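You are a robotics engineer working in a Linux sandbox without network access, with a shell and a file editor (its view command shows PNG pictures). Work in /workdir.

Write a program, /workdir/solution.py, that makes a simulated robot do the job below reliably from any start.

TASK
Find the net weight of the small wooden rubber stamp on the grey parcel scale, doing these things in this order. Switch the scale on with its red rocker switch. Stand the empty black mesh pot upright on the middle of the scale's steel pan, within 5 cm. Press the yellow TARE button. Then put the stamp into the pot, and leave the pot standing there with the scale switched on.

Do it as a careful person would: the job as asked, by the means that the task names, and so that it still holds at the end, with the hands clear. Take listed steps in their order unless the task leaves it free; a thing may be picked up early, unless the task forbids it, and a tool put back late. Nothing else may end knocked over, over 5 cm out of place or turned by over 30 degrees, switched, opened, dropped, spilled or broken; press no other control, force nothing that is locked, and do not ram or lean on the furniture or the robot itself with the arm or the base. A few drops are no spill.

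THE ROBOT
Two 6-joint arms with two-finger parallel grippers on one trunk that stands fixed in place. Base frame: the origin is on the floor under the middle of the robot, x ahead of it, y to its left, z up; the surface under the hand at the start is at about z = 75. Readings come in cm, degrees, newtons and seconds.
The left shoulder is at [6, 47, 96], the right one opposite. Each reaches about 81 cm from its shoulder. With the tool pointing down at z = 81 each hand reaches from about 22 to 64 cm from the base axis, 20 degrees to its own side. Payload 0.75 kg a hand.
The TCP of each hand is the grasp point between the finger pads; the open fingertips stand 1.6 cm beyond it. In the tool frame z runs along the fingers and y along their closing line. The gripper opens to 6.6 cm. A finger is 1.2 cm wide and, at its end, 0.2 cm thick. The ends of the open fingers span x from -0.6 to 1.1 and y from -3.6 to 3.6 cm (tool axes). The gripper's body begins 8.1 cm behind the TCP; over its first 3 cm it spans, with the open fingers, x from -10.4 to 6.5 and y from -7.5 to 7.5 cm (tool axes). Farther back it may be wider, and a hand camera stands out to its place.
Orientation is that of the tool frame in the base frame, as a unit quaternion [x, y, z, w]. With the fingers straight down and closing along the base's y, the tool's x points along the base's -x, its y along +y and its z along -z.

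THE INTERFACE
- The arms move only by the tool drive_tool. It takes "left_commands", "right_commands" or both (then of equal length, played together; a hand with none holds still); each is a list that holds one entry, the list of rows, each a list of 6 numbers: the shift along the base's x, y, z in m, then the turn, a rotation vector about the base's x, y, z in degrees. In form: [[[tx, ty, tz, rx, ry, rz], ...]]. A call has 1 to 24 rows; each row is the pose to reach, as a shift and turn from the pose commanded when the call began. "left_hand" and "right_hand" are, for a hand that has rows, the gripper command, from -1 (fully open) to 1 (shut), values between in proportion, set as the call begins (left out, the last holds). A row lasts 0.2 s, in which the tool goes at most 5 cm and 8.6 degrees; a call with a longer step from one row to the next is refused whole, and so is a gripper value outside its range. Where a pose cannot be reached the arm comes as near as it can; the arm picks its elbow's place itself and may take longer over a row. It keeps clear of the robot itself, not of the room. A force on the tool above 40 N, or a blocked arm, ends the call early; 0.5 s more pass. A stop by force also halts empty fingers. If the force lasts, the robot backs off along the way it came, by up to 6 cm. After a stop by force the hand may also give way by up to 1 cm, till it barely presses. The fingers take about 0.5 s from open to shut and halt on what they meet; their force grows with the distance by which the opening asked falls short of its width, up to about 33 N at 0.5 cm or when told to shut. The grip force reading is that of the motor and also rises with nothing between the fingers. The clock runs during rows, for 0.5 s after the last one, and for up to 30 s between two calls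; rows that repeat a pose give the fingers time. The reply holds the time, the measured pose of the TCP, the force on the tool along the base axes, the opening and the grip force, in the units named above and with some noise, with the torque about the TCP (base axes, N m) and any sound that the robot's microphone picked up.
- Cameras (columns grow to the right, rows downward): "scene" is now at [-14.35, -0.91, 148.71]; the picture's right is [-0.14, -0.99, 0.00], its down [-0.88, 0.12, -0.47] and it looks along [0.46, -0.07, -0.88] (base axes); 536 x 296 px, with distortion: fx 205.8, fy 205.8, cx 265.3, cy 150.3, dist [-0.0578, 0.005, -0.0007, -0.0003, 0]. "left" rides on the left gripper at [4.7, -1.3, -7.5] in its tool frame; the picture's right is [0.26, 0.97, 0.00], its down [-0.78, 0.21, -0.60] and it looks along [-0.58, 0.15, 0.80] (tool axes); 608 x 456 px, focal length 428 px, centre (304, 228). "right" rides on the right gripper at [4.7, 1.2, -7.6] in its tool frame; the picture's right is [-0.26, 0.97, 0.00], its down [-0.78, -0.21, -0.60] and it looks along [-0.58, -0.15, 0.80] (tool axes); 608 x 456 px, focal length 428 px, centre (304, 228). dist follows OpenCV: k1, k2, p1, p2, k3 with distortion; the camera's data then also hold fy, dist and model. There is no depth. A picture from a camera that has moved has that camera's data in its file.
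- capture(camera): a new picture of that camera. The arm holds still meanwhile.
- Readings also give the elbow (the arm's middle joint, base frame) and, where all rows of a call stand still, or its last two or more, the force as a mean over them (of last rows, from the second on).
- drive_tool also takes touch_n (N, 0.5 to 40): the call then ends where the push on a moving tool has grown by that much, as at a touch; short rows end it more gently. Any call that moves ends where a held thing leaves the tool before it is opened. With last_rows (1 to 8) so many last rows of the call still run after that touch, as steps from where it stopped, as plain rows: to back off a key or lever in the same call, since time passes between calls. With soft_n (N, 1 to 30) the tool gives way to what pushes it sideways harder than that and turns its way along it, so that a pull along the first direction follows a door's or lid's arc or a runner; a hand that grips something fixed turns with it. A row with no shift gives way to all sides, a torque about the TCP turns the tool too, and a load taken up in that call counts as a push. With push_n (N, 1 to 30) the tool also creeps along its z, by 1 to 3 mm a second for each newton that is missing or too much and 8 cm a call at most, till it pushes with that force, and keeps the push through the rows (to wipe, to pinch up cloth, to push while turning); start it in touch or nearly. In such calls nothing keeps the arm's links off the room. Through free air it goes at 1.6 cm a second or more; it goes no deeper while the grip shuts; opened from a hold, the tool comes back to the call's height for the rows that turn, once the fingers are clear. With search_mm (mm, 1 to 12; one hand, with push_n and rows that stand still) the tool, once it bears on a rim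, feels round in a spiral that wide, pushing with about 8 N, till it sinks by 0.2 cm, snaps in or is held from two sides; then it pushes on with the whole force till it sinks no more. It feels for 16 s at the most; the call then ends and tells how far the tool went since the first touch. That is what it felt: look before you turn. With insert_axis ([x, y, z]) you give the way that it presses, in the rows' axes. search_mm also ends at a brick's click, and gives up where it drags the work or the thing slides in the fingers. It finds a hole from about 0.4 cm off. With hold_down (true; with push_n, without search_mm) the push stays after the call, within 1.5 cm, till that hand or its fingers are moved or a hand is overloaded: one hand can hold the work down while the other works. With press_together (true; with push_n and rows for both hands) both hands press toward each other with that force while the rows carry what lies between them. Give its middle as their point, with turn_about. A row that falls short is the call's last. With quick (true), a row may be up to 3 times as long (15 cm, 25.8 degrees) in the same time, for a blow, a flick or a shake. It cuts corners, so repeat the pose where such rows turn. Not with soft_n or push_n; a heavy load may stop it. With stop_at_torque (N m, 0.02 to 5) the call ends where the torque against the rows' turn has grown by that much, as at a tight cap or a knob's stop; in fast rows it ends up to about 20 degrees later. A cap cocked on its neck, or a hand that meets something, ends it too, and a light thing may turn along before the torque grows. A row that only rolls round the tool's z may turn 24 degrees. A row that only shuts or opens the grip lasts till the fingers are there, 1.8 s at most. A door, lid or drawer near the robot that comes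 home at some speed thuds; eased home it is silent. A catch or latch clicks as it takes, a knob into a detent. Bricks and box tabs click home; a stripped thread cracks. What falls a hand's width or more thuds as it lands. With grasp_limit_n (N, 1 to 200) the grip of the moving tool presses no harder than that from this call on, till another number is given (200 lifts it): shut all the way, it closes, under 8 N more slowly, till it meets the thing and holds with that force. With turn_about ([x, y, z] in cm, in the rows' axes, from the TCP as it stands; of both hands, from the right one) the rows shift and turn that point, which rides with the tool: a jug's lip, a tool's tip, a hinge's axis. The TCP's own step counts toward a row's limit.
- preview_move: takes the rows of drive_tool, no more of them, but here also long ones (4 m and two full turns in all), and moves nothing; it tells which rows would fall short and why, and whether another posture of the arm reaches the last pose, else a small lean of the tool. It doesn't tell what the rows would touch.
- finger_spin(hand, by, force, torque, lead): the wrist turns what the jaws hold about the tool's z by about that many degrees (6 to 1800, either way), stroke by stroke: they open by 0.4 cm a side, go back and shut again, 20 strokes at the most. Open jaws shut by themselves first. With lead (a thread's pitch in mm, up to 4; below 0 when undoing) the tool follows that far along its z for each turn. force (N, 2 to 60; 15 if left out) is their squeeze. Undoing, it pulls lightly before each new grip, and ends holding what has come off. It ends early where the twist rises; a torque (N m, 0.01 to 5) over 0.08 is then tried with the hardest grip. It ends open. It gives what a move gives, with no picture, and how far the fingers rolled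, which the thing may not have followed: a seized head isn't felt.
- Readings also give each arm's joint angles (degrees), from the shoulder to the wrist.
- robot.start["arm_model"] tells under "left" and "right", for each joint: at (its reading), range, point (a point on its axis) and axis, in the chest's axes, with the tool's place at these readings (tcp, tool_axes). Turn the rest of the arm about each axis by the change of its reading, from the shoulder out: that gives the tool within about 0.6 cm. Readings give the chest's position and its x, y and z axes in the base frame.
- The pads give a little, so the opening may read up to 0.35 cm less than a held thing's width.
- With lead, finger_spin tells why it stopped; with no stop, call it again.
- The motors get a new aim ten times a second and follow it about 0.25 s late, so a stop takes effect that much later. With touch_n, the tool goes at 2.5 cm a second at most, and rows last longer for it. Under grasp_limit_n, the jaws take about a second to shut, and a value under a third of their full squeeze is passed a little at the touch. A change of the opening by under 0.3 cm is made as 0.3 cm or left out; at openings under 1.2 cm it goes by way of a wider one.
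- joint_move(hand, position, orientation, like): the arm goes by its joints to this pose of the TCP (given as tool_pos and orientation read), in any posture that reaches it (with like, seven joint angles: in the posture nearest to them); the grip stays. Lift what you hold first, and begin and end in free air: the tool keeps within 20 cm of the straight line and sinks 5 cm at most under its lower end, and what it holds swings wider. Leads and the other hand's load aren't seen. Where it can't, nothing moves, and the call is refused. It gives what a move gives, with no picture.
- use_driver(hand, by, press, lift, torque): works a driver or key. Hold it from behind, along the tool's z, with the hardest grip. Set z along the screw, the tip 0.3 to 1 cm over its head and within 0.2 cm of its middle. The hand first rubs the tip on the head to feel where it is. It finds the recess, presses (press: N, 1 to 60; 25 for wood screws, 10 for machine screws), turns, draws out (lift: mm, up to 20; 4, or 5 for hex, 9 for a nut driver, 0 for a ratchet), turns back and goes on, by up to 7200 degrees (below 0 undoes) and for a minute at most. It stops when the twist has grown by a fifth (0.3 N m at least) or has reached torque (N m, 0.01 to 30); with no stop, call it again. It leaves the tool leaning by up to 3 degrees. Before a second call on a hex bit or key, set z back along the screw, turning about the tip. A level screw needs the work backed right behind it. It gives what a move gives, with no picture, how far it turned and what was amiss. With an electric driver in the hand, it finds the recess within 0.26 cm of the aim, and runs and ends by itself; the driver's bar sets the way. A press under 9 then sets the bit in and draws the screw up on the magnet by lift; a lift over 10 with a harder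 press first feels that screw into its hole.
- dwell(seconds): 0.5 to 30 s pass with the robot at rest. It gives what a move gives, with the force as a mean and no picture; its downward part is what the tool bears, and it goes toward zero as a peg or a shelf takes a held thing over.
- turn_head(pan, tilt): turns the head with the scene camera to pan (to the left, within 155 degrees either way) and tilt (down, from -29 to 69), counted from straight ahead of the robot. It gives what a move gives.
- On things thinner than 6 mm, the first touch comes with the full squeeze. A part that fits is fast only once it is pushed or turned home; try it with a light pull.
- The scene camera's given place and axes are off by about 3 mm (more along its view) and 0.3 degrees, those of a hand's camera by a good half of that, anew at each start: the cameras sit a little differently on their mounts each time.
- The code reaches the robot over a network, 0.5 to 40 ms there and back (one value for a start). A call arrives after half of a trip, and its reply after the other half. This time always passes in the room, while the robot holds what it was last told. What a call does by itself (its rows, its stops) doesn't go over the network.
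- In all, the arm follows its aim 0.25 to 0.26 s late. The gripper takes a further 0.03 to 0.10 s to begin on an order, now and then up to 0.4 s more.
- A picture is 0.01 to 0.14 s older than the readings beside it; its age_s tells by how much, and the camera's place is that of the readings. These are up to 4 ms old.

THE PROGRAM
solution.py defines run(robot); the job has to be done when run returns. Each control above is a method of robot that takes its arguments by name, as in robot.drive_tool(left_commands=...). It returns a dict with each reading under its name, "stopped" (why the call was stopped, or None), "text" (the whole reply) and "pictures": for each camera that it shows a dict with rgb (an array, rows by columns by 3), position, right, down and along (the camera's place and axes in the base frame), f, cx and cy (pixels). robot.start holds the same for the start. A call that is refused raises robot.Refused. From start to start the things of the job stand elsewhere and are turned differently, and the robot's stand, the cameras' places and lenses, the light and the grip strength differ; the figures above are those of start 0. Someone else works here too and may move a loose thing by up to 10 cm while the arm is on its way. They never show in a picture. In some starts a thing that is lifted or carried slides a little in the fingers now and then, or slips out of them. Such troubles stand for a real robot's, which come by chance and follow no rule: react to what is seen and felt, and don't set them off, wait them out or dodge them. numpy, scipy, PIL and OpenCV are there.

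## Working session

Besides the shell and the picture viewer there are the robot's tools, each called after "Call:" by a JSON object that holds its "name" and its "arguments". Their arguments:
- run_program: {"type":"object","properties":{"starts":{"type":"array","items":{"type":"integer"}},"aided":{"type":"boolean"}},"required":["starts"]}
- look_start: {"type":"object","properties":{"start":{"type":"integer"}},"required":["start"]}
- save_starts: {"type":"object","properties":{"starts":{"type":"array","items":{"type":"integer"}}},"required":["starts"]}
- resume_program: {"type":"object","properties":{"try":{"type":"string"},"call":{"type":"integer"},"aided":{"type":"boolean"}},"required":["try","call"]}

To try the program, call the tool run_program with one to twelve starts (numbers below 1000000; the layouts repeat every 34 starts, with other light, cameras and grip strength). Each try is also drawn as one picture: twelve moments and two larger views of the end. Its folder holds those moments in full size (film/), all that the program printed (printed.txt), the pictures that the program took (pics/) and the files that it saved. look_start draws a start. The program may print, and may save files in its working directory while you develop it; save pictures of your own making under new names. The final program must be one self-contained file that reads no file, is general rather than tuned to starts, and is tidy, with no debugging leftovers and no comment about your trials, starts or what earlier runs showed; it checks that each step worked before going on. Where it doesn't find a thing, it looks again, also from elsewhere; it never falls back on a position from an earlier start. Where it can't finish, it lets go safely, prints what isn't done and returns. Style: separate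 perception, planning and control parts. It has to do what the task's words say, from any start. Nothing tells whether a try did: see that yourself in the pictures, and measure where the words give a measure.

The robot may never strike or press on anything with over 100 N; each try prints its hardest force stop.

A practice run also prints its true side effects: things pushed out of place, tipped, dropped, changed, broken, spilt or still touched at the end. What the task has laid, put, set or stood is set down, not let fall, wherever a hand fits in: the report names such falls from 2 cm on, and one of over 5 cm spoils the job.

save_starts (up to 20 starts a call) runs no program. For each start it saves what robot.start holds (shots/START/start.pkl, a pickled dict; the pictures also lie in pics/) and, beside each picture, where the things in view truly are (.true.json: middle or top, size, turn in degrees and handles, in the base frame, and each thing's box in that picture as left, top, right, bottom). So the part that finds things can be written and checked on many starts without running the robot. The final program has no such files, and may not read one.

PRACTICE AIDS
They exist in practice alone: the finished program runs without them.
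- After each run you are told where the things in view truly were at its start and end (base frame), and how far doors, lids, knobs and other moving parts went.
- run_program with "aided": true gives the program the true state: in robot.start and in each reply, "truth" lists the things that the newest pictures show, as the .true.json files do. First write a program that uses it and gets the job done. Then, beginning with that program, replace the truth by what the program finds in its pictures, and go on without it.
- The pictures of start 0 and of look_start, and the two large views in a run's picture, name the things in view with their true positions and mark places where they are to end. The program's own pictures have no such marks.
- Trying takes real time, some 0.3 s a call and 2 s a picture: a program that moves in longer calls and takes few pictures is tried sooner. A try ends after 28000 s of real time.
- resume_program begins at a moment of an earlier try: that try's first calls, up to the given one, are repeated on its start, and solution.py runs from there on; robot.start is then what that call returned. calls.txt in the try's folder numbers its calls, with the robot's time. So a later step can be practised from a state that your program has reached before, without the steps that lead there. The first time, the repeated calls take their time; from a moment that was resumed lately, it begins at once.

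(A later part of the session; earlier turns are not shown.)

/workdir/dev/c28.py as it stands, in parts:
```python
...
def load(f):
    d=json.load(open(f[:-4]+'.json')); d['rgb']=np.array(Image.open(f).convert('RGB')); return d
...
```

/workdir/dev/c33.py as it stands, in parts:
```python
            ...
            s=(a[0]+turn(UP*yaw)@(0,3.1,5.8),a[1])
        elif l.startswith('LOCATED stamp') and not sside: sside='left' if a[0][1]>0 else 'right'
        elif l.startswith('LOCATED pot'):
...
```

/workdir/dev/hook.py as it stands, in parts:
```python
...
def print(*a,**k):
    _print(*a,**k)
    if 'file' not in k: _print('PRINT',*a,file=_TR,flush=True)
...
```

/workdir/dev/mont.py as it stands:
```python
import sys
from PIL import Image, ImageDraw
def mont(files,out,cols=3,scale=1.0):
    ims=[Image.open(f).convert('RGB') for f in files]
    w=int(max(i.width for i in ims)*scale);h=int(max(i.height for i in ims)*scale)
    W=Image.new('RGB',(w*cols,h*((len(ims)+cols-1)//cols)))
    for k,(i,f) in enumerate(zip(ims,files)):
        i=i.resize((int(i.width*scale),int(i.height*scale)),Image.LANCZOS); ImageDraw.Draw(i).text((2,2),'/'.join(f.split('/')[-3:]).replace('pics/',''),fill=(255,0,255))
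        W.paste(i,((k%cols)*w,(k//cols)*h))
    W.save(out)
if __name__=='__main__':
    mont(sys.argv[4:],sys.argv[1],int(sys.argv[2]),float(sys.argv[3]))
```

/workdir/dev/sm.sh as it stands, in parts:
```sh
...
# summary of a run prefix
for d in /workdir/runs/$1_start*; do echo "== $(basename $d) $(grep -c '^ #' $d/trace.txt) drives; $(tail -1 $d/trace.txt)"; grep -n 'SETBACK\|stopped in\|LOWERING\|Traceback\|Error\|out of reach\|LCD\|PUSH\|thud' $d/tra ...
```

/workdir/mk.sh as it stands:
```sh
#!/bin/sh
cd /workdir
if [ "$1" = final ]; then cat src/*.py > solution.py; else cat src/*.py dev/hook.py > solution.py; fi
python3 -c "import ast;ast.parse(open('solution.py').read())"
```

Call:
{"name": "run_program", "arguments": {"starts": [1,9,14,33,20], "aided": true}}

```text
start 1: the program ran to its end; ended at 476 s after 255 calls; force stops 0; side effects: none; picture: runs/058_start1/film.png
truly, at the start (base frame, cm): scale switch middle [59.7, -7.6, 79.5], turned to -8.0 degrees (shut -8.0, open 8.0); pen pot middle [34.5, -18.7, 79.9], turned 18.0 degrees; scale platter top [46.5, 8.4, 80.8], turned 2.0 degrees; tare button middle [53.2, -7.8, 79.5], slid to -0.0 (shut 0.0, open 0.3); rubber stamp middle [33.9, 39.4, 78.7], turned 164.0 degrees; pen pot top [34.5, -18.7, 75.4], turned 18.0 degrees; parcel scale middle [46.6, 5.4, 77.9], turned 2.0 degrees
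truly, at the end (base frame, cm): pen pot middle [45.6, 7.8, 85.7], turned 53.0 degrees; tare button middle [53.2, -7.8, 79.5], slid to -0.0 (shut 0.0, open 0.3); rubber stamp middle [45.8, 7.7, 84.9], turned 19.0 degrees; pen pot top [45.6, 7.8, 81.2], turned 53.0 degrees; marker pen middle [45.0, 50.0, 75.9], turned -90.0 degrees
truly, parts that move: scale switch turns from -8 (shut) to 8 (open) degrees: -8 at the start, -8 to 8 on the way, 8 at the end; tare button slides from 0 (shut) to 3 (open) mm: -0 at the start, -0 to 1.8 on the way, -0 at the end; pressure roller turns from 0 (shut) to 360 (open) degrees: 0 at the start, 0 to 0 on the way, 0 at the end; tape hub turns from 0 (shut) to 360 (open) degrees: 0 at the start, 0 to 0 on the way, 0 at the end; tape brake turns from 0 (shut) to 7 (open) degrees: -0 at the start, -0 to -0 on the way, -0 at the end
The stamp's net weight is 40 g.

start 9: the program ran to its end; ended at 398 s after 224 calls; force stops 0; side effects: none; picture: runs/058_start9/film.png
truly, at the start (base frame, cm): scale switch middle [33.5, 17.6, 79.5], turned to -8.0 degrees (shut -8.0, open 8.0); pen pot middle [47.9, -29.4, 79.9], turned 147.0 degrees; scale platter top [46.7, 1.7, 80.8], turned -178.0 degrees; tare button middle [39.9, 17.9, 79.5], slid to -0.0 (shut 0.0, open 0.3); rubber stamp middle [34.7, 30.5, 78.7], turned -165.0 degrees; parcel scale middle [46.6, 4.7, 77.9], turned -178.0 degrees; sleeve snippet middle [60.8, 28.6, 75.1], turned -90.0 degrees
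truly, at the end (base frame, cm): scale switch middle [33.4, 17.6, 79.5], turned to 8.0 degrees (shut -8.0, open 8.0); pen pot middle [45.3, 2.8, 85.7], turned 162.0 degrees; scale platter top [46.7, 1.7, 80.8], turned -178.0 degrees; tare button middle [39.9, 17.9, 79.5], slid to -0.0 (shut 0.0, open 0.3); rubber stamp middle [45.4, 2.8, 84.9], turned -114.0 degrees; pen pot top [45.3, 2.8, 81.2], turned 162.0 degrees; marker pen middle [45.0, 50.0, 75.9], turned -90.0 degrees
truly, parts that move: scale switch turns from -8 (shut) to 8 (open) degrees: -8 at the start, -8 to 8 on the way, 8 at the end; tare button slides from 0 (shut) to 3 (open) mm: -0 at the start, -0 to 3 on the way, -0 at the end; pressure roller turns from 0 (shut) to 360 (open) degrees: 0 at the start, 0 to 0 on the way, 0 at the end
The stamp's net weight is 35 g.

start 14: the program ran to its end; ended at 444 s after 253 calls; force stops 0; side effects: none; picture: runs/058_start14/film.png
truly, at the start (base frame, cm): scale switch middle [27.3, -10.6, 79.5], turned to -8.0 degrees (shut -8.0, open 8.0); pen pot middle [43.5, -29.9, 79.9], turned -56.0 degrees; scale platter top [43.7, 2.1, 80.8], turned -90.0 degrees; tare button middle [27.3, -4.1, 79.5], slid to -0.0 (shut 0.0, open 0.3); rubber stamp middle [35.2, 39.0, 78.7], turned 141.0 degrees; parcel scale middle [40.7, 2.1, 77.9], turned -90.0 degrees; sleeve snippet middle [60.8, 28.6, 75.1], turned -90.0 degrees
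truly, at the end (base frame, cm): scale switch middle [27.3, -10.6, 79.5], turned to 8.0 degrees (shut -8.0, open 8.0); pen pot middle [43.2, 3.3, 85.7], turned -23.0 degrees; tare button middle [27.3, -4.1, 79.5], slid to -0.0 (shut 0.0, open 0.3); rubber stamp middle [43.5, 3.3, 84.9], turned 37.0 degrees; marker pen middle [45.0, 50.0, 75.9], turned -90.0 degrees
truly, parts that move: scale switch turns from -8 (shut) to 8 (open) degrees: -8 at the start, -8 to 8 on the way, 8 at the end; tare button slides from 0 (shut) to 3 (open) mm: -0 at the start, -0 to 2.2 on the way, -0 at the end; pressure roller turns from 0 (shut) to 360 (open) degrees: 0 at the start, 0 to 0 on the way, 0 at the end
Setback: the stamp isn't where it was seen.
The stamp's net weight is 35 g.

start 33: the program ran to its end; ended at 543 s after 250 calls; force stops 0; side effects: none; picture: runs/058_start33/film.png
truly, at the start (base frame, cm): scale switch middle [25.2, 22.7, 79.5], turned to -8.0 degrees (shut -8.0, open 8.0); pen pot middle [32.1, -17.6, 79.9], turned -38.0 degrees; scale platter top [39.6, 7.8, 80.8], turned -174.0 degrees; tare button middle [31.6, 23.4, 79.5], slid to -0.0 (shut 0.0, open 0.3); rubber stamp middle [29.2, 39.2, 78.7], turned 73.0 degrees; pen pot top [32.1, -17.6, 75.4], turned -38.0 degrees; parcel scale middle [39.3, 10.8, 77.9], turned -174.0 degrees
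truly, at the end (base frame, cm): scale switch middle [25.2, 22.7, 79.5], turned to 8.0 degrees (shut -8.0, open 8.0); pen pot middle [38.8, 7.2, 85.7], turned -38.0 degrees; scale platter top [39.6, 7.8, 80.8], turned -174.0 degrees; tare button middle [31.6, 23.4, 79.5], slid to -0.0 (shut 0.0, open 0.3); rubber stamp middle [38.6, 7.5, 84.9], turned -82.0 degrees; pen pot top [38.8, 7.2, 81.2], turned -38.0 degrees; marker pen middle [40.0, 55.0, 75.9], turned -90.0 degrees; sleeve offcut middle [55.5, -56.0, 75.1], turned -90.0 degrees; sleeve offcut middle [58.2, -49.8, 75.0], turned -89.0 degrees; parcel scale middle [39.3, 10.8, 77.9], turned -174.0 degrees
truly, parts that move: scale switch turns from -8 (shut) to 8 (open) degrees: -8 at the start, -8 to 8 on the way, 8 at the end; tare button slides from 0 (shut) to 3 (open) mm: -0 at the start, -0 to 2.3 on the way, -0 at the end; pressure roller turns from 0 (shut) to 360 (open) degrees: 0 at the start, 0 to 0 on the way, 0 at the end
Setback: the pot isn't where it was seen.
Setback: the stamp isn't where it was seen.
Setback: the stamp has slipped out of the fingers.
The stamp's net weight is 35 g.

start 20: the program ran to its end; ended at 431 s after 246 calls; force stops 0; side effects: none; picture: runs/058_start20/film.png
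truly, at the start (base frame, cm): pen pot middle [46.3, -30.3, 79.9], turned -168.0 degrees; scale platter top [55.0, 0.4, 80.9], turned 117.0 degrees; rubber stamp middle [34.7, 30.9, 78.7], turned 116.0 degrees; daylight lamp box middle [55.3, 91.0, 86.3], turned -87.0 degrees; marker pen middle [45.0, 50.0, 75.9], turned -90.0 degrees; long carton flap middle [65.7, 99.0, 105.2], turned to 120.0 degrees (shut 0.0, open 120.0); daylight lamp box middle [55.5, 104.0, 86.3], turned -94.0 degrees
truly, at the end (base frame, cm): pen pot middle [53.4, 1.4, 85.8], turned -159.0 degrees; rubber stamp middle [53.5, 1.2, 85.1], turned 174.0 degrees; marker pen middle [45.0, 50.0, 75.9], turned -90.0 degrees
truly, parts that move: long carton flap turns from 0 (shut) to 120 (open) degrees: 120 at the start, 120 to 120 on the way, 120 at the end; pressure roller turns from 0 (shut) to 360 (open) degrees: 0 at the start, 0 to 0 on the way, 0 at the end; scale switch turns from -8 (shut) to 8 (open) degrees: -8 at the start, -8 to 8 on the way, 8 at the end; tare button slides from 0 (shut) to 3 (open) mm: -0 at the start, -0 to 2.2 on the way, -0 at the end; tape hub turns from 0 (shut) to 360 (open) degrees: 0 at the start, 0 to 0 on the way, 0 at the end; tape brake turns from 0 (shut) to 7 (open) degrees: -0 at the start, -0 to -0 on the way, -0 at the end
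Setback: the stamp isn't where it was seen.
The stamp's net weight is 35 g.
```

```bash
cd /workdir && for s in 1 9 14 33 20; do echo "== $s $(grep -c 'would meet' runs/058_start$s/trace.txt) guard; $(grep -h 'STAND_UP\|LOCATED stamp\|LCD\|thud' runs/058_start$s/trace.txt | sed 's/true None.*//; s/{.*//; s/shown.*//; s/LOCATED stamp//; s/.*heard//' | tr -s ' ' | tr '\n' '|')"; done; awk '/PUSH/{n++} n==1' runs/058_start1/trace.txt | tail -16 | sed 's/  */ /g' | cut -c1-150; python3 - <<'EOF'
import glob,numpy as np,cv2
ims=[np.load(f) for s in(1,9) for f in sorted(glob.glob(f'/workdir/runs/058_start{s}/lcd*.npy'))]
print(len(ims)); cv2.imwrite('/workdir/m0.png',np.hstack(ims).clip(0,255).astype(np.uint8))
EOF
```

```text
== 1 0 guard;  [34.46 39.26 75. ] lean 0 yaw 165 true [33.9, 39.4, 78.7] 0 164.0|LCD '0' |LCD '0' | [33.71 38.5 74.68] lean 111 yaw -157 true [34.1, 39.3, 77.2] 109 -158.0|STAND_UP stamp left cost 0.1 | [34.12 38.57 75.01] lean 0 yaw 72 true [33.6, 38.7, 78.7] 0 73.0|LCD '40' |
== 9 0 guard;  [34.86 31.07 75. ] lean 0 yaw 16 true [34.7, 30.5, 78.7] 0 -165.0|LCD '0' |LCD '0' | [33.09 30.77 75.55] lean 112 yaw -169 true [34.5, 30.3, 77.2] 109 -171.0|STAND_UP stamp left cost 0.0 | [34.94 32.02 75. ] lean 0 yaw 61 true [34.7, 31.5, 78.7] 0 -117.0|LCD '35' |
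== 14 0 guard;  [35.21 38.62 74.99] lean 0 yaw 141 true [35.2, 39.0, 78.7] 0 141.0|LCD '0' |LCD '0' | [34.01 37.23 75. ] lean 0 yaw 39 true [35.2, 39.3, 76.4] 89 -69.0| [34.62 37.6 76.15] lean 94 yaw 113 true [35.2, 39.3, 76.4] 89 -69.0|STAND_UP stamp left cost 0.0 | [35.66 38.46 75. ] lean 0 yaw 43 true [35.7, 38.9, 78.7] 0 47.0|LCD '35' |
== 33 0 guard;  [29.38 38.47 75. ] lean 0 yaw 72 true [29.2, 39.2, 78.7] 0 73.0|LCD '0' |LCD '0' | [27.75 36.78 75. ] lean 0 yaw 125 true [29.5, 38.9, 76.4] 89 -56.0| [28.94 39.23 74.42] lean 91 yaw 125 true [29.5, 38.9, 76.4] 89 -56.0|STAND_UP stamp left cost 0.2 | [29.4 38.66 75.01] lean 0 yaw 111 true [29.7, 39.6, 78.7] 0 -74.0|LCD '35' |
== 20 0 guard;  [35. 31.53 75. ] lean 0 yaw 118 true [34.7, 30.9, 78.7] 0 116.0|LCD '0' |LCD '0' | [33.55 29.77 75. ] lean 0 yaw 36 true [34.2, 30.7, 76.4] 89 -79.0| [33.05 31.03 76.07] lean 95 yaw 97 true [34.2, 30.7, 76.4] 89 -79.0|STAND_UP stamp left cost 0.0 | [34.95 32.73 75. ] lean 0 yaw 166 true [34.7, 32.1, 78.7] 0 167.0|LCD '35' |
 -> p [46.05 7.92 80.75] correction [-1.01 -0.92 0. ] tilt 21 q [ 39. 51. 48. -0. 60. 160.]
 #141 t=276.9 r n=7 d=[-0.17 -0.38 -5.81] -> [52.54, -8.67, 85.77] F [1.7, 2.5, 5.3] op 6.58 0.0 e55 
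fit015_display find_close #142 score 0.94 pan 0.00/0.03 rocker 0.95/0.37 tare 1.00/1.00 display 0.89/0.43 p [46.42 7.83 80.97] lean 0.9 true [46.5, 8.
 -> p [46.49 7.79 80.75] correction [-1.48 -1.71 -0. ] tilt 22 q [ 39. 54. 55. 2. 50. 159.]
 #143 t=278.7 r n=3 d=[0. 0. 0.] g=1.00 -> [52.52, -8.68, 85.71] F [3.9, 3.7, 6.4] op 0.0 25.9 e55 
 #144 t=280.8 r n=8 d=[ 0.19 -0.2 -3.74] -> [52.59, -8.9, 81.87] F [-0.7, 0.8, 5.8] op 0.0 25.7 e56 
 #145 t=282.4 r n=5 d=[0.22 0.15 0.36] -> [52.6, -8.88, 81.89] F [-19.3, -14.9, 1.9] op 0.0 25.5 e56 
 #146 t=283.9 r n=5 d=[0.23 0.15 0.41] -> [52.9, -8.82, 82.2] F [-13.2, -9.6, 2.6] op 0.0 25.8 e55 
 #147 t=285.0 r n=3 d=[-0.05 -0.04 -0.54] -> [53.02, -8.71, 82.12] F [-0.5, 1.0, 5.5] op 0.0 25.9 e55 
 #148 t=286.1 r n=3 d=[-0.07 -0.07 -0.25] -> [52.83, -8.85, 81.5] F [-17.3, -12.7, 2.1] op 0.0 25.7 e56 
 #149 t=287.3 r n=3 d=[ 0.04 0.02 -0.25] -> [52.93, -8.81, 81.5] F [-5.8, -4.1, 5.0] op 0.0 25.5 e55 
 #150 t=288.4 r n=3 d=[-0.02 -0.01 -0.25] -> [53.06, -8.71, 81.52] F [1.9, 2.0, 6.3] op 0.0 25.9 e55 
 #151 t=289.5 r n=3 d=[-0.1 -0.07 -0.25] -> [53.07, -8.68, 81.44] F [4.9, 4.3, 6.6] op 0.0 25.6 e56 
 #152 t=290.6 r n=3 d=[-0.1 -0.08 -0.25] -> [53.02, -8.73, 81.36] F [-9.7, -7.4, 5.1] op 0.0 26.0 e56 
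 #153 t=291.8 r n=3 d=[-0.07 -0.05 -0.25] -> [53.01, -8.73, 81.31] F [-0.2, 0.6, 7.4] op 0.0 25.5 e56 heard: click
 #154 t=293.7 r n=7 d=[0.36 0.3 2.04] -> [52.87, -8.88, 81.47] F [-9.8, -8.1, -1.1] op 0.0 25.7 e55 
6
```

View /workdir/m0.png

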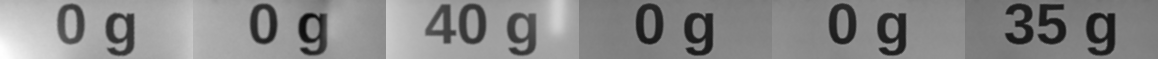

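```bash
cd /workdir && ./mk.sh final && cp solution.py dev/final_v4.py && diff dev/final_v3.py solution.py | grep '^>' | cut -c3- ; awk 'length>120' solution.py | wc -l; python3 - <<'EOF'
import ast,re
s=open('/workdir/solution.py').read(); t=ast.parse(s)
names={n.name for n in ast.walk(t) if isinstance(n,(ast.FunctionDef,ast.ClassDef))}|{x.id for n in t.body if isinstance(n,ast.Assign) for g in n.targets for x in ast.walk(g) if isinstance(x,ast.Name)}
print('unused',[n for n in names if len(re.findall(r'\b'+n+r'\b',s))<2], 'open(' in s, 'truth' in s)
EOF
```

```text
# The ways in which a thing can rest, as turns from upright. A stamp is propped on one end of its block and its knob.
STANDING, LYING, PROPPED = (0, 0, 0), (90, 0, 0), (0, 109, 0)


    ways: tuple
    yaws: range  # the turns about the vertical in which it looks different when it stands
    def rest(self, way):
        """The thing at rest on level ground, with its middle over the origin."""
        axes = turn(way)
        corners = np.vstack([part.corners for part in self.shape]) if way == PROPPED else self.bounds
        return Pose(-flat(axes @ self.middle) - UP * (corners @ axes[2]).min(), axes)
    def postures(self, point, way=STANDING):
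        yaws = self.yaws if way == STANDING else range(0, 360, 12)
        return [Pose(point, turn(UP * yaw)) @ self.rest(way) for yaw in yaws]

    def way(self, pose):
        """The way of resting that is nearest to a pose."""
        return max(self.ways, key=lambda way: turn(way)[2] @ pose.R[2])
        return pose(self.rest(self.way(pose)).inverse.p)
        return turn_onto(pose.R @ turn(self.way(pose))[2], UP)
SCALE = Thing("scale", (PAN, *PANEL), box((-19, 19), (-19.6, 13.4), (-PAN_HEIGHT, 0)), (STANDING,),
              range(0, 360, 10), (10.0, 4.5))
POT = Thing("pot", (RIM, FOOT), box((-4, 4), (-4, 4), (0, POT_HEIGHT)), (STANDING, LYING),
            range(1), (11.0, 5.0), (0.1, 1.2))
STAMP = Thing("stamp", (BLOCK, NECK, KNOB), box((-3, 3), (-1.4, 1.4), (0, 7.5)), (STANDING, LYING, PROPPED),
              range(0, 180, 18), (11.0, 4.0), (0.9, 3.2))
    """A thing in a hand camera's picture, resting in one of its ways within a radius of a point."""
    fits = (find_anywhere(view, thing.shape, thing.postures(point, way), radius) for way in thing.ways)
MOST_SLANT = 57.0  # of the fingers that set a thing down; beyond it the gripper's body comes too near the ground
BASE_PLATE = box((-40, 18), (-70, 70), (0, 83.2))  # the robot's own, on which its arms stand
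def gap_to_box(points, corners):
    outside = np.maximum(corners.min(0) - points, points - corners.max(0))
        gaps = [gap_to_box(pose.inverse(points), thing.bounds) for thing, pose in self.items() if thing is not ignore]
        return min([gap_to_box(points, BASE_PLATE), *gaps])
        """By how much the gripper's body lacks a safe distance from the bench, the things and the base plate."""
        """Whether the gripper and its fingers just stay clear of the bench, the things and the base plate."""
        in_scale = gap_to_box(self[SCALE].inverse([point + 1.2 * UP]), SCALE.bounds) < 0
    way: tuple  # in which it is to rest there
                    gap = gap_to_box(world[POT].inverse(np.vstack([line, fingers])), POT.bounds)
    free_ends = (-1,) if STAMP.way(world[STAMP]) == PROPPED else (-1, 1)

                      for end, swing in product(free_ends, (-90, 90))]
def landing(load):
    """A load as it meets the ground: at rest, or tipped on its foot's edge where the fingers would slant too much."""
    rest = load.thing.rest(load.way)
    slant = turn_onto((rest @ load.held.inverse).R[:, 2], -UP)
    tip = max(0.0, np.linalg.norm(slant) - MOST_SLANT)
    return rest.turned(tip * unit(slant)).shifted(UP * load.thing.bounds[:, 0].max() * np.sin(np.radians(tip)))


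    """The tool's pose that has its load over a point as it is to land there, turned as suits the arm."""
    rest, last_roll = landing(load), arm.joints(now)[5]
            yield cost + (2 * awkwardness(arm, world, load.thing, pose) if is_lying(pose) else 0), tool
        """Fits of a thing in a scene picture: standing near its last place, then anywhere in each of its ways."""
        for areas, way in [(near, STANDING), *product([wide], thing.ways)]:
                    for fit in find_far(view, thing.shape, thing.postures(middle, way), radius)]
        hand.load = Load(thing, held, place, thing.way(pose))
        hand.load.home, hand.load.way = point, hand.load.way if awkward else STANDING
0
unused ['__call__', '__matmul__'] False False
```

Call:
{"name": "run_program", "arguments": {"starts": [340,341,343,346,349,352,354,357,360,364,369,373]}}

```text
start 340: the program ran to its end; ended at 217 s after 138 calls; force stops 0; side effects: none; picture: runs/059_start340/film.png
truly, at the start (base frame, cm): scale switch middle [55.3, 17.5, 79.5], turned to -8.0 degrees (shut -8.0, open 8.0); pen pot middle [48.3, -26.0, 79.9], turned -51.0 degrees; scale platter top [39.9, 3.7, 80.8], turned 94.0 degrees; tare button middle [55.8, 11.1, 79.5], slid to -0.0 (shut 0.0, open 0.3); rubber stamp middle [36.1, 33.5, 78.7], turned -105.0 degrees; pen pot top [48.3, -26.0, 75.4], turned -51.0 degrees; parcel scale middle [42.9, 3.9, 77.9], turned 94.0 degrees
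truly, at the end (base frame, cm): scale switch middle [55.3, 17.6, 79.5], turned to 8.0 degrees (shut -8.0, open 8.0); pen pot middle [39.9, 2.7, 85.7], turned -9.0 degrees; scale platter top [39.9, 3.7, 80.8], turned 94.0 degrees; tare button middle [55.8, 11.1, 79.5], slid to -0.0 (shut 0.0, open 0.3); rubber stamp middle [39.9, 2.6, 84.9], turned -112.0 degrees; pen pot top [39.9, 2.7, 81.2], turned -9.0 degrees; marker pen middle [45.0, 50.0, 75.9], turned -90.0 degrees
truly, parts that move: scale switch turns from -8 (shut) to 8 (open) degrees: -8 at the start, -8 to 8 on the way, 8 at the end; tare button slides from 0 (shut) to 3 (open) mm: -0 at the start, -0 to 3 on the way, -0 at the end; pressure roller turns from 0 (shut) to 360 (open) degrees: 0 at the start, 0 to 0 on the way, 0 at the end; tape hub turns from 0 (shut) to 360 (open) degrees: 0 at the start, 0 to 0 on the way, 0 at the end; tape brake turns from 0 (shut) to 7 (open) degrees: -0 at the start, -0 to -0 on the way, -0 at the end
The stamp's net weight is 35 g.

start 341: the program ran to its end; ended at 275 s after 169 calls; force stops 0; side effects: none; picture: runs/059_start341/film.png
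truly, at the start (base frame, cm): scale switch middle [59.7, -7.6, 79.5], turned to -8.0 degrees (shut -8.0, open 8.0); pen pot middle [34.5, -18.7, 79.9], turned 18.0 degrees; scale platter top [46.5, 8.4, 80.8], turned 2.0 degrees; tare button middle [53.2, -7.8, 79.5], slid to -0.0 (shut 0.0, open 0.3); rubber stamp middle [33.9, 39.4, 78.7], turned 164.0 degrees; pen pot top [34.5, -18.7, 75.4], turned 18.0 degrees; parcel scale middle [46.6, 5.4, 77.9], turned 2.0 degrees
truly, at the end (base frame, cm): scale switch middle [59.7, -7.6, 79.5], turned to 8.0 degrees (shut -8.0, open 8.0); pen pot middle [44.8, 7.9, 85.7], turned -1.0 degrees; tare button middle [53.2, -7.8, 79.5], slid to -0.0 (shut 0.0, open 0.3); rubber stamp middle [44.7, 7.6, 84.9], turned 156.0 degrees; marker pen middle [45.0, 50.0, 75.9], turned -90.0 degrees
truly, parts that move: scale switch turns from -8 (shut) to 8 (open) degrees: -8 at the start, -8 to 8 on the way, 8 at the end; tare button slides from 0 (shut) to 3 (open) mm: -0 at the start, -0 to 2.8 on the way, -0 at the end; pressure roller turns from 0 (shut) to 360 (open) degrees: 0 at the start, 0 to 0 on the way, 0 at the end; tape hub turns from 0 (shut) to 360 (open) degrees: 0 at the start, 0 to 0 on the way, 0 at the end; tape brake turns from 0 (shut) to 7 (open) degrees: -0 at the start, -0 to -0 on the way, -0 at the end
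The stamp's net weight is 35 g.

start 343: the program ran to its end; ended at 867 s after 299 calls; force stops 0; side effects: pen pot tipped; pen pot was dropped, not set down; picture: runs/059_start343/film.png
truly, at the start (base frame, cm): scale switch middle [49.5, 7.7, 79.5], turned to -8.0 degrees (shut -8.0, open 8.0); pen pot middle [43.3, -43.9, 79.9], turned 84.0 degrees; scale platter top [33.0, -4.9, 80.8], turned 89.0 degrees; tare button middle [49.5, 1.2, 79.5], slid to -0.0 (shut 0.0, open 0.3); rubber stamp middle [37.6, 25.7, 78.7], turned 141.0 degrees; pen pot top [43.3, -43.9, 75.4], turned 84.0 degrees; parcel scale middle [36.0, -4.9, 77.9], turned 89.0 degrees; sleeve snippet middle [55.8, 23.6, 75.1], turned -90.0 degrees
truly, at the end (base frame, cm): scale switch middle [49.5, 7.7, 79.5], turned to 8.0 degrees (shut -8.0, open 8.0); pen pot middle [48.3, -30.4, 79.0], turned 157.0 degrees; scale platter top [33.0, -4.9, 80.8], turned 89.0 degrees; tare button middle [49.5, 1.2, 79.5], slid to -0.0 (shut 0.0, open 0.3); rubber stamp middle [37.6, 25.7, 78.7], turned 141.0 degrees; pen pot top [46.5, -34.5, 79.0], turned 157.0 degrees; marker pen middle [40.0, 45.0, 75.9], turned -90.0 degrees; sleeve offcut middle [58.5, -54.7, 74.7], turned -90.0 degrees
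truly, parts that move: scale switch turns from -8 (shut) to 8 (open) degrees: -8 at the start, -8 to 8 on the way, 8 at the end; tare button slides from 0 (shut) to 3 (open) mm: -0 at the start, -0 to -0 on the way, -0 at the end; pressure roller turns from 0 (shut) to 360 (open) degrees: 0 at the start, 0 to 0 on the way, 0 at the end; tape hub turns from 0 (shut) to 360 (open) degrees: 0 at the start, 0 to 0 on the way, 0 at the end; tape brake turns from 0 (shut) to 7 (open) degrees: -0 at the start, -0 to -0 on the way, -0 at the end
Setback: the pot has slipped out of the fingers.
Setback: the pot isn't where it was seen.
Setback: the pot isn't where it was seen.
Setback: the pot isn't where it was seen.
Setback: the pot isn't where it was seen.
Setback: the pot isn't where it was seen.
Setback: the pot isn't where it was seen.
Setback: the pot isn't where it was seen.
Setback: the pot isn't where it was seen.
Setback: the pot isn't where it was seen.
Setback: the pot isn't where it was seen.
Setback: the pot isn't where it was seen.
Setback: the pot isn't where it was seen.
Setback: the pot isn't where it was seen.
Setback: the pot isn't where it was seen.
Setback: the pot isn't where it was seen.
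Setback: the pot isn't where it was seen.
Not done: standing the pot on the middle of the pan.
Not done: pressing TARE.
Not done: putting the stamp into the pot.

start 346: the program ran to its end; ended at 224 s after 152 calls; force stops 0; side effects: none; picture: runs/059_start346/film.png
truly, at the start (base frame, cm): scale switch middle [37.0, 5.2, 79.6], turned to -8.0 degrees (shut -8.0, open 8.0); pen pot middle [46.5, -29.8, 79.9], turned 177.0 degrees; scale platter top [56.5, -1.9, 81.0], turned -148.0 degrees; tare button middle [42.5, 8.7, 79.6], slid to -0.0 (shut 0.0, open 0.3); rubber stamp middle [40.3, 34.4, 78.7], turned -91.0 degrees; pen pot top [46.5, -29.8, 75.4], turned 177.0 degrees; parcel scale middle [54.9, 0.7, 78.1], turned -148.0 degrees
truly, at the end (base frame, cm): scale switch middle [37.0, 5.2, 79.6], turned to 8.0 degrees (shut -8.0, open 8.0); pen pot middle [54.9, -1.0, 85.9], turned -172.0 degrees; scale platter top [56.5, -1.9, 81.0], turned -148.0 degrees; tare button middle [42.5, 8.7, 79.6], slid to -0.0 (shut 0.0, open 0.3); rubber stamp middle [54.9, -1.2, 85.1], turned -90.0 degrees; pen pot top [54.9, -1.0, 81.4], turned -172.0 degrees; marker pen middle [45.0, 50.0, 75.9], turned -90.0 degrees
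truly, parts that move: scale switch turns from -8 (shut) to 8 (open) degrees: -8 at the start, -8 to 8 on the way, 8 at the end; tare button slides from 0 (shut) to 3 (open) mm: -0 at the start, -0 to 2.8 on the way, -0 at the end; pressure roller turns from 0 (shut) to 360 (open) degrees: 0 at the start, 0 to 0 on the way, 0 at the end; tape hub turns from 0 (shut) to 360 (open) degrees: 0 at the start, 0 to 0 on the way, 0 at the end; tape brake turns from 0 (shut) to 7 (open) degrees: -0 at the start, -0 to -0 on the way, -0 at the end
The stamp's net weight is 35 g.

start 349: the program ran to its end; ended at 243 s after 160 calls; force stops 0; side effects: none; picture: runs/059_start349/film.png
truly, at the start (base frame, cm): scale switch middle [33.5, 17.6, 79.5], turned to -8.0 degrees (shut -8.0, open 8.0); pen pot middle [47.9, -29.4, 79.9], turned 147.0 degrees; scale platter top [46.7, 1.7, 80.8], turned -178.0 degrees; tare button middle [39.9, 17.9, 79.5], slid to -0.0 (shut 0.0, open 0.3); rubber stamp middle [34.7, 30.5, 78.7], turned -165.0 degrees; pen pot top [47.9, -29.4, 75.4], turned 147.0 degrees; parcel scale middle [46.6, 4.7, 77.9], turned -178.0 degrees; sleeve snippet middle [60.8, 28.6, 75.1], turned -90.0 degrees
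truly, at the end (base frame, cm): scale switch middle [33.4, 17.6, 79.5], turned to 8.0 degrees (shut -8.0, open 8.0); pen pot middle [45.3, 3.1, 85.7], turned 167.0 degrees; scale platter top [46.7, 1.7, 80.8], turned -178.0 degrees; tare button middle [39.9, 17.9, 79.5], slid to -0.0 (shut 0.0, open 0.3); rubber stamp middle [45.5, 2.6, 84.9], turned -165.0 degrees; pen pot top [45.3, 3.1, 81.2], turned 167.0 degrees; marker pen middle [45.0, 50.0, 75.9], turned -90.0 degrees
truly, parts that move: scale switch turns from -8 (shut) to 8 (open) degrees: -8 at the start, -8 to 8 on the way, 8 at the end; tare button slides from 0 (shut) to 3 (open) mm: -0 at the start, -0 to 2.2 on the way, -0 at the end; pressure roller turns from 0 (shut) to 360 (open) degrees: 0 at the start, 0 to 0 on the way, 0 at the end; tape hub turns from 0 (shut) to 360 (open) degrees: 0 at the start, 0 to 0 on the way, 0 at the end
Setback: the pot has slipped out of the fingers.
The stamp's net weight is 35 g.

start 352: the program ran to its end; ended at 364 s after 210 calls; force stops 0; side effects: none; picture: runs/059_start352/film.png
truly, at the start (base frame, cm): scale switch middle [43.2, 17.7, 79.6], turned to -8.0 degrees (shut -8.0, open 8.0); pen pot middle [56.0, -28.8, 79.9], turned 169.0 degrees; scale platter top [58.3, 3.6, 81.0], turned -171.0 degrees; tare button middle [49.6, 18.8, 79.6], slid to -0.0 (shut 0.0, open 0.3); rubber stamp middle [44.3, 41.5, 78.7], turned 47.0 degrees; pen pot top [56.0, -28.8, 75.4], turned 169.0 degrees; parcel scale middle [57.9, 6.6, 78.1], turned -171.0 degrees; sleeve snippet middle [60.8, 33.6, 75.1], turned -90.0 degrees; marker pen middle [45.0, 55.0, 75.9], turned -90.0 degrees
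truly, at the end (base frame, cm): scale switch middle [43.1, 17.7, 79.6], turned to 8.0 degrees (shut -8.0, open 8.0); pen pot middle [56.1, 5.2, 85.8], turned -150.0 degrees; scale platter top [58.3, 3.6, 81.0], turned -171.0 degrees; tare button middle [49.6, 18.8, 79.6], slid to -0.0 (shut 0.0, open 0.3); rubber stamp middle [56.2, 5.0, 85.1], turned 42.0 degrees; pen pot top [56.1, 5.2, 81.3], turned -150.0 degrees; marker pen middle [45.0, 55.0, 75.9], turned -90.0 degrees
truly, parts that move: scale switch turns from -8 (shut) to 8 (open) degrees: -8 at the start, -8 to 8 on the way, 8 at the end; tare button slides from 0 (shut) to 3 (open) mm: -0 at the start, -0 to 2.2 on the way, -0 at the end; pressure roller turns from 0 (shut) to 360 (open) degrees: 0 at the start, 0 to 0 on the way, 0 at the end; tape hub turns from 0 (shut) to 360 (open) degrees: 0 at the start, 0 to 0 on the way, 0 at the end; tape brake turns from 0 (shut) to 7 (open) degrees: -0 at the start, -0 to -0 on the way, -0 at the end
Setback: the pot stands too far from the middle of the pan.
The stamp's net weight is 35 g.

start 354: the program ran to its end; ended at 266 s after 160 calls; force stops 0; side effects: none; picture: runs/059_start354/film.png
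truly, at the start (base frame, cm): scale switch middle [27.3, -10.6, 79.5], turned to -8.0 degrees (shut -8.0, open 8.0); pen pot middle [43.5, -29.9, 79.9], turned -56.0 degrees; scale platter top [43.7, 2.1, 80.8], turned -90.0 degrees; tare button middle [27.3, -4.1, 79.5], slid to -0.0 (shut 0.0, open 0.3); rubber stamp middle [35.2, 39.0, 78.7], turned 141.0 degrees; pen pot top [43.5, -29.9, 75.4], turned -56.0 degrees; parcel scale middle [40.7, 2.1, 77.9], turned -90.0 degrees
truly, at the end (base frame, cm): scale switch middle [27.3, -10.6, 79.5], turned to 8.0 degrees (shut -8.0, open 8.0); pen pot middle [43.6, 2.5, 85.7], turned -40.0 degrees; tare button middle [27.3, -4.1, 79.5], slid to -0.0 (shut 0.0, open 0.3); rubber stamp middle [43.5, 2.6, 84.9], turned 135.0 degrees; marker pen middle [45.0, 50.0, 75.9], turned -90.0 degrees
truly, parts that move: scale switch turns from -8 (shut) to 8 (open) degrees: -8 at the start, -8 to 8 on the way, 8 at the end; tare button slides from 0 (shut) to 3 (open) mm: -0 at the start, -0 to 2.5 on the way, -0 at the end; pressure roller turns from 0 (shut) to 360 (open) degrees: 0 at the start, 0 to 0 on the way, 0 at the end
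The stamp's net weight is 35 g.

start 357: the program ran to its end; ended at 236 s after 151 calls; force stops 0; side effects: none; picture: runs/059_start357/film.png
truly, at the start (base frame, cm): scale switch middle [37.8, -11.6, 79.5], turned to -8.0 degrees (shut -8.0, open 8.0); pen pot middle [45.0, -27.4, 79.9], turned 172.0 degrees; scale platter top [53.2, 2.3, 80.8], turned -86.0 degrees; tare button middle [37.3, -5.1, 79.5], slid to -0.0 (shut 0.0, open 0.3); rubber stamp middle [46.0, 28.8, 78.7], turned 15.0 degrees; pen pot top [45.0, -27.4, 75.4], turned 172.0 degrees; parcel scale middle [50.2, 2.1, 77.9], turned -86.0 degrees
truly, at the end (base frame, cm): scale switch middle [37.8, -11.6, 79.5], turned to 8.0 degrees (shut -8.0, open 8.0); pen pot middle [49.8, 3.7, 85.7], turned -152.0 degrees; tare button middle [37.3, -5.1, 79.5], slid to -0.0 (shut 0.0, open 0.3); rubber stamp middle [50.0, 3.1, 84.9], turned 30.0 degrees; marker pen middle [50.0, 45.0, 75.9], turned -90.0 degrees
truly, parts that move: scale switch turns from -8 (shut) to 8 (open) degrees: -8 at the start, -8 to 8 on the way, 8 at the end; tare button slides from 0 (shut) to 3 (open) mm: -0 at the start, -0 to 2 on the way, -0 at the end; pressure roller turns from 0 (shut) to 360 (open) degrees: 0 at the start, 0 to 0 on the way, 0 at the end
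The stamp's net weight is 35 g.

start 360: the program ran to its end; ended at 264 s after 168 calls; force stops 0; side effects: none; picture: runs/059_start360/film.png
truly, at the start (base frame, cm): pen pot middle [46.3, -30.3, 79.9], turned -168.0 degrees; scale platter top [55.0, 0.4, 80.9], turned 117.0 degrees; rubber stamp middle [34.7, 30.9, 78.7], turned 116.0 degrees; daylight lamp box middle [55.3, 91.0, 86.3], turned -87.0 degrees; marker pen middle [45.0, 50.0, 75.9], turned -90.0 degrees; long carton flap middle [65.7, 99.0, 105.2], turned to 120.0 degrees (shut 0.0, open 120.0); daylight lamp box middle [55.5, 104.0, 86.3], turned -94.0 degrees
truly, at the end (base frame, cm): scale switch middle [63.8, 19.2, 79.8], turned to 8.0 degrees (shut -8.0, open 8.0); pen pot middle [52.4, 0.7, 85.8], turned -169.0 degrees; scale platter top [55.0, 0.4, 80.9], turned 117.0 degrees; tare button middle [66.8, 13.4, 79.8], slid to -0.0 (shut 0.0, open 0.3); rubber stamp middle [52.5, 0.8, 85.1], turned 130.0 degrees; marker pen middle [45.0, 50.0, 75.9], turned -90.0 degrees
truly, parts that move: long carton flap turns from 0 (shut) to 120 (open) degrees: 120 at the start, 120 to 120 on the way, 120 at the end; pressure roller turns from 0 (shut) to 360 (open) degrees: 0 at the start, 0 to 0 on the way, 0 at the end; tape hub turns from 0 (shut) to 360 (open) degrees: 0 at the start, 0 to 0 on the way, 0 at the end; scale switch turns from -8 (shut) to 8 (open) degrees: -8 at the start, -8 to 8 on the way, 8 at the end; tare button slides from 0 (shut) to 3 (open) mm: -0 at the start, -0 to 2 on the way, -0 at the end; tape brake turns from 0 (shut) to 7 (open) degrees: -0 at the start, -0 to -0 on the way, -0 at the end
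The stamp's net weight is 35 g.

start 364: the program ran to its end; ended at 240 s after 157 calls; force stops 0; side effects: none; picture: runs/059_start364/film.png
truly, at the start (base frame, cm): scale switch middle [59.8, -26.2, 79.8], turned to -8.0 degrees (shut -8.0, open 8.0); pen pot middle [49.6, -38.2, 79.9], turned 174.0 degrees; scale platter top [51.3, -7.3, 81.0], turned -14.0 degrees; tare button middle [53.5, -24.7, 79.7], slid to -0.0 (shut 0.0, open 0.3); rubber stamp middle [43.5, 27.8, 78.7], turned -80.0 degrees; pen pot top [49.6, -38.2, 75.4], turned 174.0 degrees; parcel scale middle [50.6, -10.2, 78.1], turned -14.0 degrees; sleeve snippet middle [55.8, 23.6, 75.1], turned -90.0 degrees; sleeve offcut middle [61.3, -40.6, 74.5], turned -90.0 degrees; sleeve offcut middle [63.5, -40.9, 74.7], turned -90.0 degrees
truly, at the end (base frame, cm): pen pot middle [49.6, -6.3, 85.9], turned -152.0 degrees; tare button middle [53.5, -24.7, 79.7], slid to -0.0 (shut 0.0, open 0.3); rubber stamp middle [49.6, -6.3, 85.1], turned -81.0 degrees; pen pot top [49.6, -6.3, 81.4], turned -152.0 degrees; marker pen middle [40.0, 45.0, 75.9], turned -90.0 degrees
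truly, parts that move: scale switch turns from -8 (shut) to 8 (open) degrees: -8 at the start, -8 to 8 on the way, 8 at the end; tare button slides from 0 (shut) to 3 (open) mm: -0 at the start, -0 to 3 on the way, -0 at the end; tape hub turns from 0 (shut) to 360 (open) degrees: 0 at the start, 0 to 0 on the way, 0 at the end; pressure roller turns from 0 (shut) to 360 (open) degrees: 0 at the start, 0 to 0 on the way, 0 at the end; tape brake turns from 0 (shut) to 7 (open) degrees: -0 at the start, -0 to -0 on the way, -0 at the end
Setback: the pot isn't where it was seen.
The stamp's net weight is 35 g.

start 369: the program ran to its end; ended at 235 s after 149 calls; force stops 0; side effects: none; picture: runs/059_start369/film.png
truly, at the start (base frame, cm): scale switch middle [49.8, 27.0, 79.8], turned to -8.0 degrees (shut -8.0, open 8.0); pen pot middle [31.8, -21.7, 79.9], turned -29.0 degrees; scale platter top [54.4, 6.7, 80.9], turned 155.0 degrees; tare button middle [55.7, 24.2, 79.8], slid to -0.0 (shut 0.0, open 0.3); rubber stamp middle [44.5, 43.6, 78.7], turned -63.0 degrees; parcel scale middle [55.7, 9.5, 78.1], turned 155.0 degrees
truly, at the end (base frame, cm): scale switch middle [49.8, 27.0, 79.8], turned to 8.0 degrees (shut -8.0, open 8.0); pen pot middle [50.9, 7.0, 85.8], turned -22.0 degrees; tare button middle [55.7, 24.2, 79.8], slid to -0.0 (shut 0.0, open 0.3); rubber stamp middle [50.9, 6.8, 85.1], turned -125.0 degrees; pen pot top [50.9, 7.0, 81.3], turned -22.0 degrees; marker pen middle [45.0, 55.0, 75.9], turned -90.0 degrees
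truly, parts that move: scale switch turns from -8 (shut) to 8 (open) degrees: -8 at the start, -8 to 8 on the way, 8 at the end; tare button slides from 0 (shut) to 3 (open) mm: -0 at the start, -0 to 3 on the way, -0 at the end; pressure roller turns from 0 (shut) to 360 (open) degrees: 0 at the start, 0 to 0 on the way, 0 at the end; tape hub turns from 0 (shut) to 360 (open) degrees: 0 at the start, 0 to 0 on the way, 0 at the end; tape brake turns from 0 (shut) to 7 (open) degrees: -0 at the start, -0 to -0 on the way, -0 at the end
The stamp's net weight is 35 g.

start 373: the program ran to its end; ended at 229 s after 146 calls; force stops 0; side effects: none; picture: runs/059_start373/film.png
truly, at the start (base frame, cm): scale switch middle [25.2, 22.7, 79.5], turned to -8.0 degrees (shut -8.0, open 8.0); pen pot middle [32.1, -17.6, 79.9], turned -38.0 degrees; scale platter top [39.6, 7.8, 80.8], turned -174.0 degrees; tare button middle [31.6, 23.4, 79.5], slid to -0.0 (shut 0.0, open 0.3); rubber stamp middle [29.2, 39.2, 78.7], turned 73.0 degrees; pen pot top [32.1, -17.6, 75.4], turned -38.0 degrees; parcel scale middle [39.3, 10.8, 77.9], turned -174.0 degrees
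truly, at the end (base frame, cm): scale switch middle [25.2, 22.7, 79.5], turned to 8.0 degrees (shut -8.0, open 8.0); pen pot middle [38.7, 7.9, 85.7], turned -51.0 degrees; scale platter top [39.6, 7.8, 80.8], turned -174.0 degrees; tare button middle [31.6, 23.4, 79.5], slid to -0.0 (shut 0.0, open 0.3); rubber stamp middle [38.9, 7.8, 84.9], turned 66.0 degrees; marker pen middle [40.0, 55.0, 75.9], turned -90.0 degrees; sleeve offcut middle [55.5, -56.0, 75.1], turned -90.0 degrees; parcel scale middle [39.3, 10.8, 77.9], turned -174.0 degrees; sleeve offcut middle [58.2, -49.8, 75.0], turned -89.0 degrees; sleeve offcut middle [58.5, -44.7, 74.7], turned -90.0 degrees
truly, parts that move: scale switch turns from -8 (shut) to 8 (open) degrees: -8 at the start, -8 to 8 on the way, 8 at the end; tare button slides from 0 (shut) to 3 (open) mm: -0 at the start, -0 to 2.3 on the way, -0 at the end; pressure roller turns from 0 (shut) to 360 (open) degrees: 0 at the start, 0 to 0 on the way, 0 at the end
The stamp's net weight is 35 g.
```

```bash
cd /workdir; ls runs/059_start343/pics | grep -v json | head -32 | tr '\n' ' '; grep -n 'capture' runs/059_start343/calls.txt | head -26 | cut -d: -f2 | cut -d' ' -f1 | tr '\n' ' '; F=$(ls runs/059_start343/pics/*right.png | tail -n +5 | head -12); echo $F | wc -w; python3 dev/mont.py m0.png 4 0.5 $F
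```

```text
000_left.png 000_right.png 000_scene.png 005_scene.png 008_scene.png 015_left.png 021_left.png 041_left.png 046_scene.png 049_scene.png 051_scene.png 056_right.png 060_right.png 066_right.png 075_scene.png 078_scene.png 081_scene.png 084_right.png 088_right.png 091_scene.png 094_scene.png 097_scene.png 100_right.png 104_right.png 108_scene.png 110_scene.png 112_scene.png 114_right.png 118_right.png 122_scene.png 124_scene.png 126_scene.png 4 6 11 16 32 36 38 40 44 47 52 59 61 63 65 68 71 73 75 77 80 84 86 88 90 93 12
```

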